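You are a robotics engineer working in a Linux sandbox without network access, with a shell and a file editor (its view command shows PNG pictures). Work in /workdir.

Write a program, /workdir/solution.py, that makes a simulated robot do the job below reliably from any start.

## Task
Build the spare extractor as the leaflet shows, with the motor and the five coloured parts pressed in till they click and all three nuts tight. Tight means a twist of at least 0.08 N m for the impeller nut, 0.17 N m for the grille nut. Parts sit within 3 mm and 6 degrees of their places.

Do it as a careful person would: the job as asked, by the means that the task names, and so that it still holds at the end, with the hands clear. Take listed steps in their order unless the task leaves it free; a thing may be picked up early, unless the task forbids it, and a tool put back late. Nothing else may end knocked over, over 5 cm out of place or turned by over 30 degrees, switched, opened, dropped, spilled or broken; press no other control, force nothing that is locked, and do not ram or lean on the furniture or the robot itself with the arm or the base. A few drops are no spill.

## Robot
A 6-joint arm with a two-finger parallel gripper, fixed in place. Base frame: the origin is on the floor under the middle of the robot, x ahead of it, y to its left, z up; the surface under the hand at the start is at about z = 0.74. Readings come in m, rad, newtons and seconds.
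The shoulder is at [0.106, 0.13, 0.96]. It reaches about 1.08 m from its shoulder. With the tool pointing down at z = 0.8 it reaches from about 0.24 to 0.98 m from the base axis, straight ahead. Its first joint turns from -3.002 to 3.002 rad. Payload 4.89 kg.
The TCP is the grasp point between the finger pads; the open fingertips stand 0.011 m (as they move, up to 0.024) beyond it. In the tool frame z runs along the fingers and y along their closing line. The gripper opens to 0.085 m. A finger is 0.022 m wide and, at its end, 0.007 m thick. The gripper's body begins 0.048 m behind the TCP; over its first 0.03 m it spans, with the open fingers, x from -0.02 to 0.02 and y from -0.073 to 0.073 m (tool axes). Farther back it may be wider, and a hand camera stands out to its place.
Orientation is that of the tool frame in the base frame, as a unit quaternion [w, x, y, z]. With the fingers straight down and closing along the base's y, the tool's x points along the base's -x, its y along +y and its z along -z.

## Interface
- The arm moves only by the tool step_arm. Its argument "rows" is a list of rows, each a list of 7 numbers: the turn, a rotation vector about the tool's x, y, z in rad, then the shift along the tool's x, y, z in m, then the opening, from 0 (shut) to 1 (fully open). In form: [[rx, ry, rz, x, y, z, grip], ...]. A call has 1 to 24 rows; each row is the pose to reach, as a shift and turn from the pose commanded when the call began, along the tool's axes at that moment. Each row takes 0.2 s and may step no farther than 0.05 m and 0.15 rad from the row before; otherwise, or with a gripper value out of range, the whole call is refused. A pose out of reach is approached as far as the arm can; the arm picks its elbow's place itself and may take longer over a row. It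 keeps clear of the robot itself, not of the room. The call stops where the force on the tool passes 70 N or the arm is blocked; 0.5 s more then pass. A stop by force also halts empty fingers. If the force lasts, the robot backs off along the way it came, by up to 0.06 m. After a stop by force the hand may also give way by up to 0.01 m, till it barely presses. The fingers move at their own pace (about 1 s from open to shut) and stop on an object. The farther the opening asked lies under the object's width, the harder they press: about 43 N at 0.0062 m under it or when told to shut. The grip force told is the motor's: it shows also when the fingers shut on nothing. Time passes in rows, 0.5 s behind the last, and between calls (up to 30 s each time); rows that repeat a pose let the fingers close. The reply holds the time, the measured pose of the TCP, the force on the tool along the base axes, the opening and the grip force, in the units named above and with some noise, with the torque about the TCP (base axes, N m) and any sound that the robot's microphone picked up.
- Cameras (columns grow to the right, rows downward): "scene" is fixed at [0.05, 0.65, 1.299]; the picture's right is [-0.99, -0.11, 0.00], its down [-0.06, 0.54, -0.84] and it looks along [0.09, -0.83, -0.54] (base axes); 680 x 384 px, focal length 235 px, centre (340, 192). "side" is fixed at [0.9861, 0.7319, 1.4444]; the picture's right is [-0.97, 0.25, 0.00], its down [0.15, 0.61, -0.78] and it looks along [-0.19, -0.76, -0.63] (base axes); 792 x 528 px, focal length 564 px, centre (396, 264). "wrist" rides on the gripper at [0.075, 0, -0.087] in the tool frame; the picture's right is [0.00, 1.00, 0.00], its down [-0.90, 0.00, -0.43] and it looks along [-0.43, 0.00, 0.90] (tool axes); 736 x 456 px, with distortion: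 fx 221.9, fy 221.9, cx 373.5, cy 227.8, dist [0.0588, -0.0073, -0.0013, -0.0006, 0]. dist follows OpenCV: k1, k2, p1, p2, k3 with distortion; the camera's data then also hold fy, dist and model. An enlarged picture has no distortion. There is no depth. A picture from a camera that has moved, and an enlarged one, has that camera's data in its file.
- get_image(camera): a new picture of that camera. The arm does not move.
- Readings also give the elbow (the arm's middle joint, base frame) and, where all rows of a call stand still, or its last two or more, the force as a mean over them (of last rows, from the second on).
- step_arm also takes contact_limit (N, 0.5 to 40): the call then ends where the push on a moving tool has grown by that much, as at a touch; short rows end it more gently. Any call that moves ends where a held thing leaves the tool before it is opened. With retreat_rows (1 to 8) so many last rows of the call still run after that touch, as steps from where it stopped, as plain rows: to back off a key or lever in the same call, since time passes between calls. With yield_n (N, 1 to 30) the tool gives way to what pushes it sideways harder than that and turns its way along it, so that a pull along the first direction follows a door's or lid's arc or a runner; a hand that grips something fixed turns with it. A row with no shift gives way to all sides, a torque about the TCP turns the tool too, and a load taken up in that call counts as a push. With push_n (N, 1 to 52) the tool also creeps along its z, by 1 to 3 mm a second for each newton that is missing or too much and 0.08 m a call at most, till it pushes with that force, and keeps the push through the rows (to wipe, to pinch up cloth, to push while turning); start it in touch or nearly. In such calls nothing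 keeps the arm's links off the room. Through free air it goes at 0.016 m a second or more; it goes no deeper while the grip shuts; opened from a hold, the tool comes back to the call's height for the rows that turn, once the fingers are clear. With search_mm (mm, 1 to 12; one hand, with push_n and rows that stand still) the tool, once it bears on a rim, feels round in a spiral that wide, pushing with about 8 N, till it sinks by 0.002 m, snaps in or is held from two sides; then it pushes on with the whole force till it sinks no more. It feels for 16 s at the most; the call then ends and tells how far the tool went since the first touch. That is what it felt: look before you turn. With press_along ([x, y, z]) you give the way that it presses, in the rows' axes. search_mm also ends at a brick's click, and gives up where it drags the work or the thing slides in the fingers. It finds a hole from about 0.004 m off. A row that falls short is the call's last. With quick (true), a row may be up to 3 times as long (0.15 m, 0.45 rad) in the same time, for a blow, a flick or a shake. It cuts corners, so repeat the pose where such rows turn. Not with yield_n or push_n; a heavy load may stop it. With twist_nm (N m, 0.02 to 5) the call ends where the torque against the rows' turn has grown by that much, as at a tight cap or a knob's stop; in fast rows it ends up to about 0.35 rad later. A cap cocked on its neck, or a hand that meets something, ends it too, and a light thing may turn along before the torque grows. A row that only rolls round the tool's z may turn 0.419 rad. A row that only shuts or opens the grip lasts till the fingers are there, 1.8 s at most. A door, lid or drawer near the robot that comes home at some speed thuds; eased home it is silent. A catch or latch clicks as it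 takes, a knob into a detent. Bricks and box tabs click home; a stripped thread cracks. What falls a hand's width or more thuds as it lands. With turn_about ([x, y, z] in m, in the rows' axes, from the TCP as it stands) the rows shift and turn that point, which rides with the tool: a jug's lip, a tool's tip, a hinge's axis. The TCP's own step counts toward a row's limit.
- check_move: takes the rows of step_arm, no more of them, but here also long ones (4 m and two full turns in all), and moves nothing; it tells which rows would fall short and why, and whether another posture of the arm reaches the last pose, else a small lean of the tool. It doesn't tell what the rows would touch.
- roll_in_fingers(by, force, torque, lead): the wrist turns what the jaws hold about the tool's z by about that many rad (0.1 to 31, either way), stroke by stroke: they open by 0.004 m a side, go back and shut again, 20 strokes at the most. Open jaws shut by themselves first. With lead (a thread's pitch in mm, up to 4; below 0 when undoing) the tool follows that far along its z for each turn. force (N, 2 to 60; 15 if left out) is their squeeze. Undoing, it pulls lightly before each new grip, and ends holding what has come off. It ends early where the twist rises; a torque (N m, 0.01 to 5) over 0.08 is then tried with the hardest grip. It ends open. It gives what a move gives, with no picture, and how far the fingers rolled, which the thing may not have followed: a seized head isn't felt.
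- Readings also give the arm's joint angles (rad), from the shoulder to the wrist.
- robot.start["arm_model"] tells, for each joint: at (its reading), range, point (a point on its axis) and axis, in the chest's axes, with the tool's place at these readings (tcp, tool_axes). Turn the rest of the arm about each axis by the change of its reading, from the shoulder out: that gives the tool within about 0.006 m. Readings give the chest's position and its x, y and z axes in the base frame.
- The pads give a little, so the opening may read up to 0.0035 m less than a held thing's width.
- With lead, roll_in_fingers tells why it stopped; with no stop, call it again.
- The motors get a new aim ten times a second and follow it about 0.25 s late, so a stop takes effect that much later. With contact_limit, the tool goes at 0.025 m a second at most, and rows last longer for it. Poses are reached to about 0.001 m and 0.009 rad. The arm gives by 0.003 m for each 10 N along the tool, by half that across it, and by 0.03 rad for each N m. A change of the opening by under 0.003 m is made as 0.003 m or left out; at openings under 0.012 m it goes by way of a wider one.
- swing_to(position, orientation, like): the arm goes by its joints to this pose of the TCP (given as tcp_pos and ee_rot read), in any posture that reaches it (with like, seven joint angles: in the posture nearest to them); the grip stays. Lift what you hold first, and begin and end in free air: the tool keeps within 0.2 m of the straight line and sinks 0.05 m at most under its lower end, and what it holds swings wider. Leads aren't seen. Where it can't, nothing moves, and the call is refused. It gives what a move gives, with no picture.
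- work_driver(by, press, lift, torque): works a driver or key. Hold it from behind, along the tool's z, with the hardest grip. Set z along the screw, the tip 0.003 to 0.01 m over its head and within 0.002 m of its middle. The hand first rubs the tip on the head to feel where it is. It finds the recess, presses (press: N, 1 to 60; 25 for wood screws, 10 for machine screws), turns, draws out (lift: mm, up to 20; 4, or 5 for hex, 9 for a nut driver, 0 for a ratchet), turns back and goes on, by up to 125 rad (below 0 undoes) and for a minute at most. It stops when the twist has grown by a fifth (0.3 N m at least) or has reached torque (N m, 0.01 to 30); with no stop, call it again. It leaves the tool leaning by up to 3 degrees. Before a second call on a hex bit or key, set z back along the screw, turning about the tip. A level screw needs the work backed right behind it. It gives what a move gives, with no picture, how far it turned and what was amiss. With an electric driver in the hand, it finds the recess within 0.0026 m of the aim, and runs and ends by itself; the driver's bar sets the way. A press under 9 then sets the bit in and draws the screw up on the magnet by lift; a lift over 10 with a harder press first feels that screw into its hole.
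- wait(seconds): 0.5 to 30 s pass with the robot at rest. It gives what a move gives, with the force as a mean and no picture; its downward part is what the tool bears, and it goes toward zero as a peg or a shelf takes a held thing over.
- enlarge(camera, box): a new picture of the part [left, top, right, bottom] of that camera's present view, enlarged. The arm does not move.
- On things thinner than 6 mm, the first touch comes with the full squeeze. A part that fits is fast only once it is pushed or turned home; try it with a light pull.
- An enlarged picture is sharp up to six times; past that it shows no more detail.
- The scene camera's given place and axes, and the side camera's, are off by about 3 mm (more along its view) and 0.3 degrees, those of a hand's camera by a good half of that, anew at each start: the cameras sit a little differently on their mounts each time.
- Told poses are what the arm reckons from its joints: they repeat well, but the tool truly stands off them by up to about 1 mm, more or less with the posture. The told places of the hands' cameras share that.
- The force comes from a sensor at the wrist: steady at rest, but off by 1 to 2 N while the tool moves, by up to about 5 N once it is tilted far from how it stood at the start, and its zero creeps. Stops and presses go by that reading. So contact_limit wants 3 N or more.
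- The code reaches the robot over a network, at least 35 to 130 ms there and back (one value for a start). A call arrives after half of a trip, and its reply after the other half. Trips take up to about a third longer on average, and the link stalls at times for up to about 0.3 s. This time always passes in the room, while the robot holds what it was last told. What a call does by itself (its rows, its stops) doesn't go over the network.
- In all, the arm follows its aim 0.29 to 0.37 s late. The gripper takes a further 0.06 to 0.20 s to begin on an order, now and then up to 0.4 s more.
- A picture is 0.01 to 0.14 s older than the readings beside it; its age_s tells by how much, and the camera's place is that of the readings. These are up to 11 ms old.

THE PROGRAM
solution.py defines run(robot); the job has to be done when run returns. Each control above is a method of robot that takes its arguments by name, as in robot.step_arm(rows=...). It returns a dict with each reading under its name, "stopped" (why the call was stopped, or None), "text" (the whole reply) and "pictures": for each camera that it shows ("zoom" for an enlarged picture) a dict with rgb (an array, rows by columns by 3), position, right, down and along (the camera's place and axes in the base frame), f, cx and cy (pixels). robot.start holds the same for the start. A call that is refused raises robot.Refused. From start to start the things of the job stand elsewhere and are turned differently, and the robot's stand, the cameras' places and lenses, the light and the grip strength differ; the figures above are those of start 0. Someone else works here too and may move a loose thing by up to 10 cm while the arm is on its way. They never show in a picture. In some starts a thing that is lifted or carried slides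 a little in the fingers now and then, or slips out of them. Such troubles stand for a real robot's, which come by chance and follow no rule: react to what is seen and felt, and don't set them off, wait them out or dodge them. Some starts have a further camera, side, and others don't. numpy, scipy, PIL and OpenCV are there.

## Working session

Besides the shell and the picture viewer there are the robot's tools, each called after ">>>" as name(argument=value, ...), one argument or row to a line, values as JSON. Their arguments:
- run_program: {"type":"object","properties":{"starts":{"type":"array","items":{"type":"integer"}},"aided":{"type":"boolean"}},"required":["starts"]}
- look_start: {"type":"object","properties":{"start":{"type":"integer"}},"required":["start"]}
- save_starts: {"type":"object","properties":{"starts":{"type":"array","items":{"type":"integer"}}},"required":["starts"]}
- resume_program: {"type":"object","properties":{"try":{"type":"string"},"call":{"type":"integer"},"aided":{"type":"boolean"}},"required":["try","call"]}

Start 0 reads:
time_s: 0.0
tcp_pos: [0.5816, -0.042, 1.1154]
ee_rot: [-0.001, 0.0, 1.0, 0.0]
ft_force: [0.0, 0.0, 0.0]
ft_torque: [0.0, 0.0, 0.0]
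gripper_width: 0.0853
finger_force: 0.1
joint angles: [-0.339, 0.035, 0.0, 1.606, 1.639, 1.571, -0.34]
elbow: [0.0758, 0.002, 1.385]
chest position: [-0.0, -0.0, 0.9601]
chest axes: [[1.0, 0.0, 0.0], [0.0, 1.0, 0.0], [0.0, 0.0, 1.0]]
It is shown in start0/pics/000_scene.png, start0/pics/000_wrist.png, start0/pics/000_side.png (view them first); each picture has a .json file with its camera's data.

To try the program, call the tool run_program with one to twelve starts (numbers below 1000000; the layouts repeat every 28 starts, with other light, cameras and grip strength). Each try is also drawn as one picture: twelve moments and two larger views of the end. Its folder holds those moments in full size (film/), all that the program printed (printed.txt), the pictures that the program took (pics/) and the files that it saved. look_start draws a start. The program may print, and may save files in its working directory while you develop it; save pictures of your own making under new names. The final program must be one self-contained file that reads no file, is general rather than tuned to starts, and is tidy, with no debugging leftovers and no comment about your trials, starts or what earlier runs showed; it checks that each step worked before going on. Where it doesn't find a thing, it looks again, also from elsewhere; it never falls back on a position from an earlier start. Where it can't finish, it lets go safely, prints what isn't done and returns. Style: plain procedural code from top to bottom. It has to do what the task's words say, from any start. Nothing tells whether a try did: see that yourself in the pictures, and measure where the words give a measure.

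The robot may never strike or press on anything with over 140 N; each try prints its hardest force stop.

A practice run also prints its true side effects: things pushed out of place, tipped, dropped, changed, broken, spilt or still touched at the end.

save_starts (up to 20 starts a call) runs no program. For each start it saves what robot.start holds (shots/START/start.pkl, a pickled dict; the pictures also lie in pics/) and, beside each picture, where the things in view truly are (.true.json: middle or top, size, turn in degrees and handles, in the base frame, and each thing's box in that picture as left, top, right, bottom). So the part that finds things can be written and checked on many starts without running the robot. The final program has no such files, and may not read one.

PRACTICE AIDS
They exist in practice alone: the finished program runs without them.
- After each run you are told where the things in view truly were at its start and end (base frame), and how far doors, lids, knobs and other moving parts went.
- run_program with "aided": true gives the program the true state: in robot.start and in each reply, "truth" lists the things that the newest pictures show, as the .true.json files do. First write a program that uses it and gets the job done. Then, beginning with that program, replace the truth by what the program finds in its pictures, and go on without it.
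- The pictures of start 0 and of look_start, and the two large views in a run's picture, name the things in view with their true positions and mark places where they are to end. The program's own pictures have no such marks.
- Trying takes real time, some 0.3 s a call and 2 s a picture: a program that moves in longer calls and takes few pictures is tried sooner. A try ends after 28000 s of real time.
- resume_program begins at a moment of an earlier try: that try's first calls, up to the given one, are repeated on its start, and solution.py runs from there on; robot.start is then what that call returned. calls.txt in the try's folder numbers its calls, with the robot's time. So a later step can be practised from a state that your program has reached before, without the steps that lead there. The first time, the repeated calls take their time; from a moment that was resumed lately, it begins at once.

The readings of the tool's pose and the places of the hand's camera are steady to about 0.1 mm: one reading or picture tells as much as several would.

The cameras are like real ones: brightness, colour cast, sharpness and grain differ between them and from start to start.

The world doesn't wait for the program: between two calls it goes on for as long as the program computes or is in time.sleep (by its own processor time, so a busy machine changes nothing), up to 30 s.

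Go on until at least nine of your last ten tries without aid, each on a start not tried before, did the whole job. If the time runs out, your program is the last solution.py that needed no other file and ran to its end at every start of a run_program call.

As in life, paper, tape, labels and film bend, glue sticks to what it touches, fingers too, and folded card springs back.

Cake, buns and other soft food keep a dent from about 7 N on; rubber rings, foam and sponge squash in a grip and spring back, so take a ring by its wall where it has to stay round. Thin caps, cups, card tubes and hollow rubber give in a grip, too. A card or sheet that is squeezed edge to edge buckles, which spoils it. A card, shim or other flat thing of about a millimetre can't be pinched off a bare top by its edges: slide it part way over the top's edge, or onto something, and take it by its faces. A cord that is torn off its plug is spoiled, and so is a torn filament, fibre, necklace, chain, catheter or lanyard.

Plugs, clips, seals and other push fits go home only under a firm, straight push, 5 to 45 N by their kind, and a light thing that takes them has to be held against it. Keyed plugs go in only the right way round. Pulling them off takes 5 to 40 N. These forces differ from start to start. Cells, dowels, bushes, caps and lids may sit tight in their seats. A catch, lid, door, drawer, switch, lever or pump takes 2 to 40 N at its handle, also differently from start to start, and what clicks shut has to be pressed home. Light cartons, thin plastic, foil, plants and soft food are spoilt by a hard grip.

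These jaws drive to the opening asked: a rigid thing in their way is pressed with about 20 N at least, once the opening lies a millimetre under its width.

```bash
cd /workdir; ls -laR . | head -50; nproc; free -g; python3 -c "import sys, numpy, scipy, cv2, PIL; print(sys.version, numpy.__version__, scipy.__version__, cv2.__version__, PIL.__version__)"; for f in start0/pics/*.json; do echo $f; cat $f; echo; done
```

```text
.:
total 16
drwxr-xr-x  4 agent agent 4096 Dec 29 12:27 .
drwxr-xr-x 22 root  root  4096 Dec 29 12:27 ..
drwxr-xr-x  2 agent agent 4096 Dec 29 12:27 pics
drwxr-xr-x  3 agent agent 4096 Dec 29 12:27 start0

./pics:
total 8
drwxr-xr-x 2 agent agent 4096 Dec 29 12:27 .
drwxr-xr-x 4 agent agent 4096 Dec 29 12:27 ..

./start0:
total 12
drwxr-xr-x 3 agent agent 4096 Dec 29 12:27 .
drwxr-xr-x 4 agent agent 4096 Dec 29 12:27 ..
drwxr-xr-x 2 agent agent 4096 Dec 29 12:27 pics

./start0/pics:
total 1432
drwxr-xr-x 2 agent agent   4096 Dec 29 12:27 .
drwxr-xr-x 3 agent agent   4096 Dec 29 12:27 ..
-rw-r--r-- 1 agent agent    194 Jan  1  1970 000_scene.json
-rw-r--r-- 1 agent agent 391494 Jan  1  1970 000_scene.png
-rw-r--r-- 1 agent agent    196 Jan  1  1970 000_side.json
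-rw-r--r-- 1 agent agent 545536 Jan  1  1970 000_side.png
-rw-r--r-- 1 agent agent    276 Jan  1  1970 000_wrist.json
-rw-r--r-- 1 agent agent 499827 Jan  1  1970 000_wrist.png
2
               total        used        free      shared  buff/cache   available
Mem:               3           0           3           0           0           3
Swap:              0           0           0
3.13.15 (main, Aug  5 2026, 12:25:43) [GCC 15.3.0] 2.3.5 1.16.1 4.12.0 12.3.0
start0/pics/000_scene.json
{"position": [0.05, 0.65, 1.299], "right": [-0.9941, -0.1084, 0.0], "down": [-0.0589, 0.5395, -0.8399], "along": [0.0911, -0.8349, -0.5427], "f": 235.1, "cx": 340.0, "cy": 192.0, "age_s": 0.045}
start0/pics/000_side.json
{"position": [0.9861, 0.7319, 1.4444], "right": [-0.969, 0.2471, 0.0], "down": [0.1546, 0.606, -0.7803], "along": [-0.1928, -0.7561, -0.6254], "f": 563.9, "cx": 396.0, "cy": 264.0, "age_s": 0.039}
start0/pics/000_wrist.json
{"position": [0.5068, -0.0421, 1.2025], "right": [0.0009, 1.0, 0.0018], "down": [0.9026, -0.0016, 0.4304], "along": [0.4304, 0.0013, -0.9026], "f": 221.9, "cx": 373.5, "cy": 227.8, "fy": 221.9, "dist": [0.0588, -0.0073, -0.0013, -0.0006, 0], "model": "radial", "age_s": 0.029}
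```

View /workdir/start0/pics/000_scene.png

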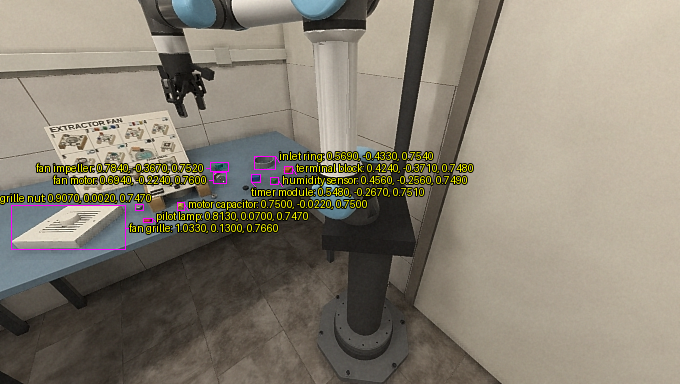

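View /workdir/start0/pics/000_wrist.png

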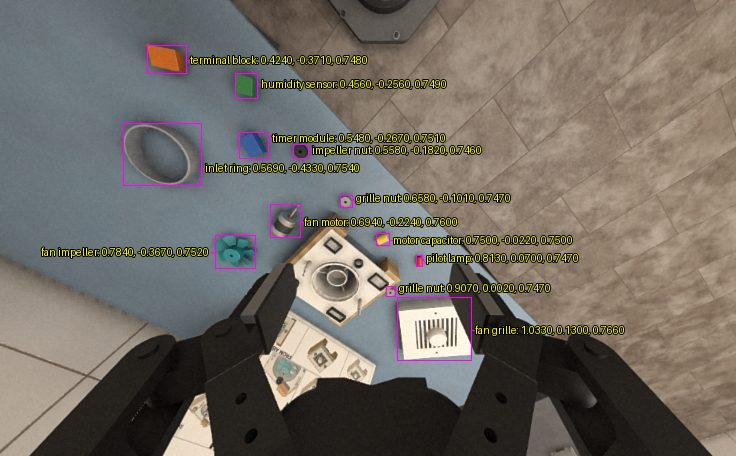

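View /workdir/start0/pics/000_side.png

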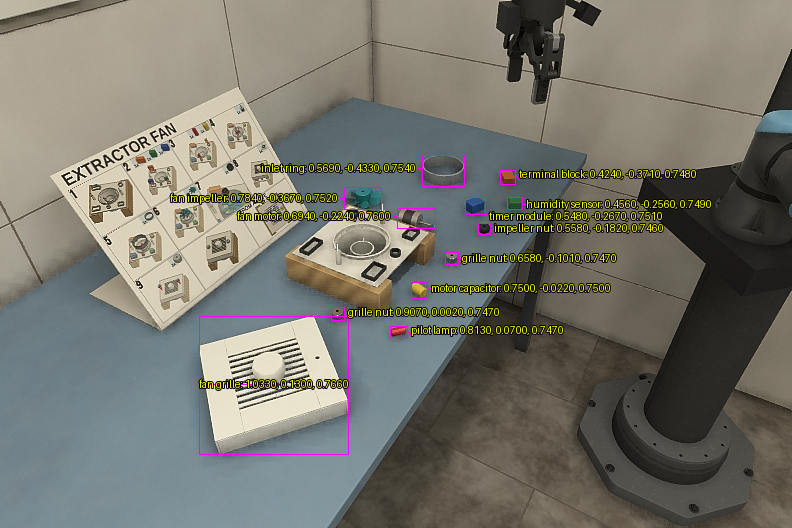

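>>> save_starts(
  starts=[0,1,2,3,4,5,6,7,8,9,10,11,12,13],
)

```text
shots/0: start.pkl, pics/000_scene.true.json, pics/000_wrist.true.json, pics/000_side.true.json
shots/1: start.pkl, pics/000_scene.true.json, pics/000_wrist.true.json, pics/000_side.true.json
shots/2: start.pkl, pics/000_scene.true.json, pics/000_wrist.true.json, pics/000_side.true.json
shots/3: start.pkl, pics/000_scene.true.json, pics/000_wrist.true.json, pics/000_side.true.json
shots/4: start.pkl, pics/000_scene.true.json, pics/000_wrist.true.json, pics/000_side.true.json
shots/5: start.pkl, pics/000_scene.true.json, pics/000_wrist.true.json, pics/000_side.true.json
shots/6: start.pkl, pics/000_scene.true.json, pics/000_wrist.true.json, pics/000_side.true.json
shots/7: start.pkl, pics/000_scene.true.json, pics/000_wrist.true.json, pics/000_side.true.json
shots/8: start.pkl, pics/000_scene.true.json, pics/000_wrist.true.json, pics/000_side.true.json
shots/9: start.pkl, pics/000_scene.true.json, pics/000_wrist.true.json, pics/000_side.true.json
shots/10: start.pkl, pics/000_scene.true.json, pics/000_wrist.true.json, pics/000_side.true.json
shots/11: start.pkl, pics/000_scene.true.json, pics/000_wrist.true.json, pics/000_side.true.json
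shots/12: start.pkl, pics/000_scene.true.json, pics/000_wrist.true.json, pics/000_side.true.json
shots/13: start.pkl, pics/000_scene.true.json, pics/000_wrist.true.json, pics/000_side.true.json
```

```bash
cd /workdir; ls shots/0 shots/0/pics; cat shots/0/pics/000_side.true.json; echo; python3 -c "
import pickle
d=pickle.load(open('shots/0/start.pkl','rb'))
for k,v in d.items():
    if k=='pictures':
        for c,p in v.items():
            print(c,{a:(b.shape if a=='rgb' else b) for a,b in p.items()})
    else: print(k,repr(v))
"
```

```text
shots/0:
pics
start.pkl

shots/0/pics:
000_scene.json
000_scene.png
000_scene.true.json
000_side.json
000_side.png
000_side.true.json
000_wrist.json
000_wrist.png
000_wrist.true.json
{"time_s": 0.0, "things": [{"name": "inlet ring", "centre": [0.569, -0.433, 0.754], "size": [0.104, 0.104, 0.028], "yaw": -34.0, "tilt": 0, "foot_top_z": [0.74, 0.768], "box": [422, 155, 464, 186]}, {"name": "fan impeller", "centre": [0.784, -0.367, 0.752], "size": [0.085, 0.086, 0.025], "yaw": -121.0, "tilt": 0, "foot_top_z": [0.74, 0.765], "box": [344, 187, 381, 209]}, {"name": "fan grille", "centre": [1.033, 0.13, 0.766], "size": [0.19, 0.19, 0.053], "yaw": -173.0, "tilt": 0, "foot_top_z": [0.74, 0.793], "box": [199, 316, 348, 454]}, {"name": "timer module", "centre": [0.548, -0.267, 0.751], "size": [0.036, 0.022, 0.027], "yaw": 18.0, "tilt": 90, "foot_top_z": [0.74, 0.762], "box": [465, 197, 485, 214]}, {"name": "humidity sensor", "centre": [0.456, -0.256, 0.749], "size": [0.026, 0.018, 0.027], "yaw": 76.0, "tilt": 90, "foot_top_z": [0.74, 0.758], "box": [507, 197, 522, 209]}, {"name": "terminal block", "centre": [0.424, -0.371, 0.748], "size": [0.04, 0.016, 0.027], "yaw": 82.0, "tilt": 90, "foot_top_z": [0.74, 0.756], "box": [500, 170, 515, 184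]}, {"name": "motor capacitor", "centre": [0.75, -0.022, 0.75], "size": [0.02, 0.02, 0.027], "yaw": -153.0, "tilt": 90, "foot_top_z": [0.738, 0.761], "box": [411, 282, 427, 298]}, {"name": "pilot lamp", "centre": [0.813, 0.07, 0.747], "size": [0.014, 0.014, 0.027], "yaw": 94.0, "tilt": 90, "foot_top_z": [0.739, 0.755], "box": [390, 326, 407, 337]}, {"name": "fan motor", "centre": [0.694, -0.224, 0.76], "size": [0.04, 0.04, 0.08], "yaw": 50.0, "tilt": 90, "foot_top_z": [0.737, 0.782], "box": [397, 208, 435, 228]}, {"name": "impeller nut", "centre": [0.558, -0.182, 0.746], "size": [0.026, 0.026, 0.013], "yaw": -45.0, "tilt": 0, "foot_top_z": [0.74, 0.753], "box": [478, 223, 490, 234]}, {"name": "grille nut", "centre": [0.658, -0.101, 0.747], "size": [0.024, 0.024, 0.014], "yaw": -101.0, "tilt": 0, "foot_top_z": [0.74, 0.754], "box": [445, 252, 458, 264]}, {"name": "grille nut", "centre": [0.907, 0.002, 0.747], "size": [0.024, 0.024, 0.014], "yaw": -106.0, "tilt": 0, "foot_top_z": [0.74, 0.754], "box": [331, 307, 344, 320]}]}
stopped None
text 'time_s: 0.0\ntcp_pos: [0.5816, -0.042, 1.1154]\nee_rot: [-0.001, 0.0, 1.0, 0.0]\nft_force: [0.0, 0.0, 0.0]\nft_torque: [0.0, 0.0, 0.0]\ngripper_width: 0.0853\nfinger_force: 0.1\njoint angles: [-0.339, 0.035, 0.0, 1.606, 1.639, 1.571, -0.34]\nelbow: [0.0758, 0.002, 1.385]\nchest position: [-0.0, -0.0, 0.9601]\nchest axes: [[1.0, 0.0, 0.0], [0.0, 1.0, 0.0], [0.0, 0.0, 1.0]]'
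time_s 0.0
tcp_pos [0.5816, -0.042, 1.1154]
ee_rot [-0.001, 0.0, 1.0, 0.0]
ft_force [0.0, 0.0, 0.0]
ft_torque [0.0, 0.0, 0.0]
gripper_width 0.0853
finger_force 0.1
joint angles [-0.339, 0.035, 0.0, 1.606, 1.639, 1.571, -0.34]
elbow [0.0758, 0.002, 1.385]
chest position [-0.0, -0.0, 0.9601]
chest axes [[1.0, 0.0, 0.0], [0.0, 1.0, 0.0], [0.0, 0.0, 1.0]]
scene {'position': array([0.05 , 0.65 , 1.299]), 'right': array([-0.9941, -0.1084,  0.    ]), 'down': array([-0.0589,  0.5395, -0.8399]), 'along': array([ 0.0911, -0.8349, -0.5427]), 'f': 235.1, 'cx': 340.0, 'cy': 192.0, 'age_s': 0.045, 'rgb': (384, 680, 3)}
wrist {'position': array([ 0.5068, -0.0421,  1.2025]), 'right': array([9.0e-04, 1.0e+00, 1.8e-03]), 'down': array([ 0.9026, -0.0016,  0.4304]), 'along': array([ 0.4304,  0.0013, -0.9026]), 'f': 221.9, 'cx': 373.5, 'cy': 227.8, 'fy': 221.9, 'dist': array([ 0.0588, -0.0073, -0.0013, -0.0006,  0.    ]), 'model': 'radial', 'age_s': 0.029, 'rgb': (456, 736, 3)}
side {'position': array([0.9861, 0.7319, 1.4444]), 'right': array([-0.969 ,  0.2471,  0.    ]), 'down': array([ 0.1546,  0.606 , -0.7803]), 'along': array([-0.1928, -0.7561, -0.6254]), 'f': 563.9, 'cx': 396.0, 'cy': 264.0, 'age_s': 0.039, 'rgb': (528, 792, 3)}
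arm_model {'at': [-0.33929, 0.03508, 0.0, 1.60483, 1.63834, 1.57062, -0.33999], 'range': [[-2.96706, 2.96706], [-1.65806, 1.95477], [0.0, 0.0], [0.03491, 2.86234], [-1.15192, 4.76475], [-2.96706, 2.96706], [-3.05433, 3.05433]], 'point': [[0.06, 0.0, 0.0], [0.1059, 0.1301, 0.0], [0.1059, 0.1301, 0.0], [0.0764, 0.0016, 0.4247], [0.4452, -0.1285, 0.3976], [0.4874, -0.0088, 0.3976], [0.5816, -0.042, 0.2975]], 'axis': [[0.0, 0.0, 1.0], [0.3329, 0.943, 0.0], [0.0, 0.0, 0.0], [0.3329, 0.943, 0.0], [-0.3329, -0.943, 0.0], [-0.943, 0.3329, 0.0016], [-0.0014, 0.0006, -1.0]], 'slides': [False, False, False, False, False, False, False], 'tcp': [0.5814, -0.0419, 0.1554], 'tool_axes': [[-1.0, -0.0006, 0.0014], [-0.0006, 1.0, 0.0006], [-0.0014, 0.0006, -1.0]]}
```

>>> save_starts(
  starts=[14,15,16,17,18,19,20,21,22,23,24,25,26,27],
)

```text
shots/14: start.pkl, pics/000_scene.true.json, pics/000_wrist.true.json, pics/000_side.true.json
shots/15: start.pkl, pics/000_scene.true.json, pics/000_wrist.true.json, pics/000_side.true.json
shots/16: start.pkl, pics/000_scene.true.json, pics/000_wrist.true.json, pics/000_side.true.json
shots/17: start.pkl, pics/000_scene.true.json, pics/000_wrist.true.json, pics/000_side.true.json
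shots/18: start.pkl, pics/000_scene.true.json, pics/000_wrist.true.json, pics/000_side.true.json
shots/19: start.pkl, pics/000_scene.true.json, pics/000_wrist.true.json, pics/000_side.true.json
shots/20: start.pkl, pics/000_scene.true.json, pics/000_wrist.true.json, pics/000_side.true.json
shots/21: start.pkl, pics/000_scene.true.json, pics/000_wrist.true.json, pics/000_side.true.json
shots/22: start.pkl, pics/000_scene.true.json, pics/000_wrist.true.json, pics/000_side.true.json
shots/23: start.pkl, pics/000_scene.true.json, pics/000_wrist.true.json, pics/000_side.true.json
shots/24: start.pkl, pics/000_scene.true.json, pics/000_wrist.true.json, pics/000_side.true.json
shots/25: start.pkl, pics/000_scene.true.json, pics/000_wrist.true.json, pics/000_side.true.json
shots/26: start.pkl, pics/000_scene.true.json, pics/000_wrist.true.json, pics/000_side.true.json
shots/27: start.pkl, pics/000_scene.true.json, pics/000_wrist.true.json, pics/000_side.true.json
```

```bash
cd /workdir; mkdir -p dev; cat > dev/mont.py <<'E'
import pickle, numpy as np, cv2, sys
for cam in ['side','wrist','scene']:
  for part in range(0,28,9):
    ims=[]
    for s in range(part,min(part+9,28)):
        d=pickle.load(open(f'shots/{s}/start.pkl','rb'))
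        if cam in d['pictures']:
            im=d['pictures'][cam]['rgb'][:,:,::-1].copy()
        else: im=np.zeros((400,600,3),np.uint8)
        im=cv2.resize(im,(660,440)); cv2.putText(im,str(s),(10,30),0,1,(0,0,255),2)
        ims.append(im)
    while len(ims)<9: ims.append(np.zeros_like(ims[0]))
    cv2.imwrite(f'dev/m_{cam}_{part}.png',np.vstack([np.hstack(ims[i:i+3]) for i in (0,3,6)]))
for s in range(28):
    d=pickle.load(open(f'shots/{s}/start.pkl','rb'))
    print(s,d['tcp_pos'],d['ee_rot'],list(d['pictures']),d['chest position'],d['joint angles'], d['pictures']['wrist']['f'],d['pictures']['wrist']['rgb'].shape)
E
python3 dev/mont.py
```

```text
0 [0.5816, -0.042, 1.1154] [-0.001, 0.0, 1.0, 0.0] ['scene', 'wrist', 'side'] [-0.0, -0.0, 0.9601] [-0.339, 0.035, 0.0, 1.606, 1.639, 1.571, -0.34] 221.9 (456, 736, 3)
1 [0.5793, -0.2403, 1.0652] [0.002, 0.0, 1.0, -0.001] ['scene', 'wrist', 'side'] [0.0, -0.0002, 0.9601] [-0.67, 0.166, 0.0, 1.592, 1.761, 1.569, -0.67] 221.9 (456, 736, 3)
2 [0.5243, 0.2503, 1.0311] [0.0, -0.001, 1.0, 0.0] ['scene', 'wrist', 'side'] [0.0001, -0.0001, 0.9598] [0.237, 0.08, 0.0, 1.777, 1.857, 1.571, 0.237] 221.9 (456, 736, 3)
3 [0.2259, -0.5095, 1.0964] [0.0, 0.001, 1.0, 0.0] ['scene', 'wrist', 'side'] [-0.0001, 0.0003, 0.96] [-1.508, 0.07, 0.0, 1.618, 1.686, 1.571, -1.508] 221.9 (456, 736, 3)
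4 [0.3782, -0.4387, 1.0813] [0.0, 0.0, 1.0, 0.0] ['scene', 'wrist', 'side'] [0.0, 0.0, 0.9599] [-1.194, 0.087, 0.0, 1.637, 1.724, 1.571, -1.194] 221.9 (456, 736, 3)
5 [0.548, -0.1184, 1.0936] [0.001, 0.001, 1.0, 0.0] ['scene', 'wrist', 'side'] [-0.0001, -0.0, 0.9601] [-0.508, -0.012, 0.0, 1.71, 1.698, 1.571, -0.506] 221.9 (456, 736, 3)
6 [0.407, 0.1961, 1.0464] [0.0, 0.0, 1.0, 0.0] ['scene', 'wrist', 'side'] [0.0001, 0.0001, 0.9601] [0.171, -0.257, 0.0, 2.04, 1.784, 1.571, 0.173] 221.9 (456, 736, 3)
7 [0.4849, 0.2311, 1.0993] [0.001, 0.0, 1.0, 0.0] ['scene', 'wrist', 'side'] [-0.0001, 0.0, 0.96] [0.218, -0.059, 0.0, 1.738, 1.681, 1.571, 0.218] 221.9 (456, 736, 3)
8 [0.5566, -0.2256, 1.1199] [0.0, 0.0, 1.0, 0.0] ['scene', 'wrist', 'side'] [-0.0, -0.0, 0.9599] [-0.675, 0.087, 0.0, 1.538, 1.627, 1.571, -0.675] 221.9 (456, 736, 3)
9 [0.4248, -0.138, 1.0504] [0.0, 0.0, 1.0, 0.0] ['scene', 'wrist', 'side'] [0.0001, 0.0001, 0.9599] [-0.712, -0.283, 0.0, 2.047, 1.765, 1.571, -0.712] 221.9 (456, 736, 3)
10 [0.4428, 0.2463, 1.0764] [0.001, -0.001, 1.0, 0.0] ['scene', 'wrist', 'side'] [-0.0, -0.0001, 0.9599] [0.274, -0.124, 0.0, 1.857, 1.735, 1.571, 0.272] 221.9 (456, 736, 3)
11 [0.3427, -0.5157, 1.036] [0.0, 0.0, 1.0, 0.0] ['scene', 'wrist', 'side'] [-0.0002, 0.0001, 0.9599] [-1.299, 0.22, 0.0, 1.6, 1.822, 1.571, -1.3] 221.9 (456, 736, 3)
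12 [0.2062, -0.3895, 1.0643] [0.0, 0.0, 1.0, 0.0] ['scene', 'wrist', 'side'] [0.0001, 0.0, 0.9601] [-1.539, -0.218, 0.0, 1.965, 1.747, 1.571, -1.539] 221.9 (456, 736, 3)
13 [0.1761, -0.4311, 1.0749] [0.0, 0.0, 1.0, -0.001] ['scene', 'wrist', 'side'] [0.0, 0.0001, 0.96] [-1.613, -0.145, 0.0, 1.878, 1.735, 1.571, -1.613] 221.9 (456, 736, 3)
14 [0.4207, -0.2826, 1.0961] [0.0, 0.0, 1.0, 0.0] ['scene', 'wrist', 'side'] [0.0001, -0.0002, 0.9601] [-0.962, -0.122, 0.0, 1.805, 1.682, 1.571, -0.962] 221.9 (456, 736, 3)
15 [0.548, 0.1172, 1.041] [0.0, -0.001, 1.0, 0.0] ['scene', 'wrist', 'side'] [0.0001, 0.0, 0.96] [-0.035, 0.012, 0.0, 1.822, 1.834, 1.571, -0.035] 221.9 (456, 736, 3)
16 [0.4521, 0.1925, 1.0231] [0.0, 0.0, 1.0, 0.0] ['scene', 'wrist', 'side'] [-0.0001, 0.0, 0.96] [0.145, -0.138, 0.0, 2.009, 1.869, 1.571, 0.145] 221.9 (456, 736, 3)
17 [0.2253, -0.5136, 1.1236] [0.0, 0.0, 1.0, -0.001] ['scene', 'wrist', 'side'] [0.0001, 0.0001, 0.9601] [-1.51, 0.072, 0.0, 1.546, 1.62, 1.571, -1.511] 221.9 (456, 736, 3)
18 [0.557, 0.1566, 1.0892] [0.0, 0.0, 1.0, 0.0] ['scene', 'wrist', 'side'] [-0.0, 0.0, 0.9599] [0.045, 0.037, 0.0, 1.672, 1.709, 1.571, 0.045] 221.9 (456, 736, 3)
19 [0.4331, -0.4615, 1.0767] [0.0, 0.001, 1.0, 0.0] ['scene', 'wrist', 'side'] [-0.0, 0.0, 0.96] [-1.119, 0.215, 0.0, 1.503, 1.716, 1.571, -1.117] 221.9 (456, 736, 3)
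20 [0.6144, -0.0555, 1.0957] [0.0, 0.0, 1.0, 0.0] ['scene', 'wrist', 'side'] [-0.0001, 0.0001, 0.96] [-0.342, 0.12, 0.0, 1.562, 1.684, 1.571, -0.342] 221.9 (456, 736, 3)
21 [0.4033, -0.4585, 1.0388] [0.0, 0.0, 1.0, 0.0] ['scene', 'wrist', 'side'] [-0.0, -0.0002, 0.9599] [-1.164, 0.182, 0.0, 1.639, 1.82, 1.571, -1.164] 221.9 (456, 736, 3)
22 [0.2002, -0.5238, 1.1129] [0.0, 0.0, 1.0, 0.0] ['scene', 'wrist', 'side'] [-0.0, -0.0, 0.9599] [-1.559, 0.08, 0.0, 1.562, 1.644, 1.571, -1.559] 221.9 (456, 736, 3)
23 [0.593, 0.0583, 1.0565] [0.0, 0.001, 1.0, 0.0] ['scene', 'wrist', 'side'] [-0.0001, 0.0001, 0.96] [-0.143, 0.086, 0.0, 1.703, 1.789, 1.571, -0.143] 221.9 (456, 736, 3)
24 [0.3521, 0.2597, 1.1109] [0.0, 0.0, 1.0, 0.0] ['scene', 'wrist', 'side'] [0.0001, 0.0002, 0.9601] [0.377, -0.298, 0.0, 1.902, 1.606, 1.571, 0.377] 221.9 (456, 736, 3)
25 [0.3925, -0.2034, 1.1208] [0.0, 0.0, 1.0, 0.0] ['scene', 'wrist', 'side'] [0.0, 0.0002, 0.9602] [-0.899, -0.3, 0.0, 1.878, 1.578, 1.571, -0.899] 221.9 (456, 736, 3)
26 [0.5605, 0.0272, 1.0821] [0.001, 0.0, 1.0, 0.0] ['scene', 'wrist', 'side'] [0.0001, -0.0001, 0.9601] [-0.216, -0.01, 0.0, 1.738, 1.728, 1.571, -0.216] 221.9 (456, 736, 3)
27 [-0.2133, -0.7458, 1.133] [0.0, 0.0, 1.0, 0.0] ['scene', 'wrist', 'side'] [0.0001, 0.0, 0.96] [-2.091, 0.824, 0.0, 0.419, 1.243, 1.571, -2.091] 221.9 (456, 736, 3)
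```

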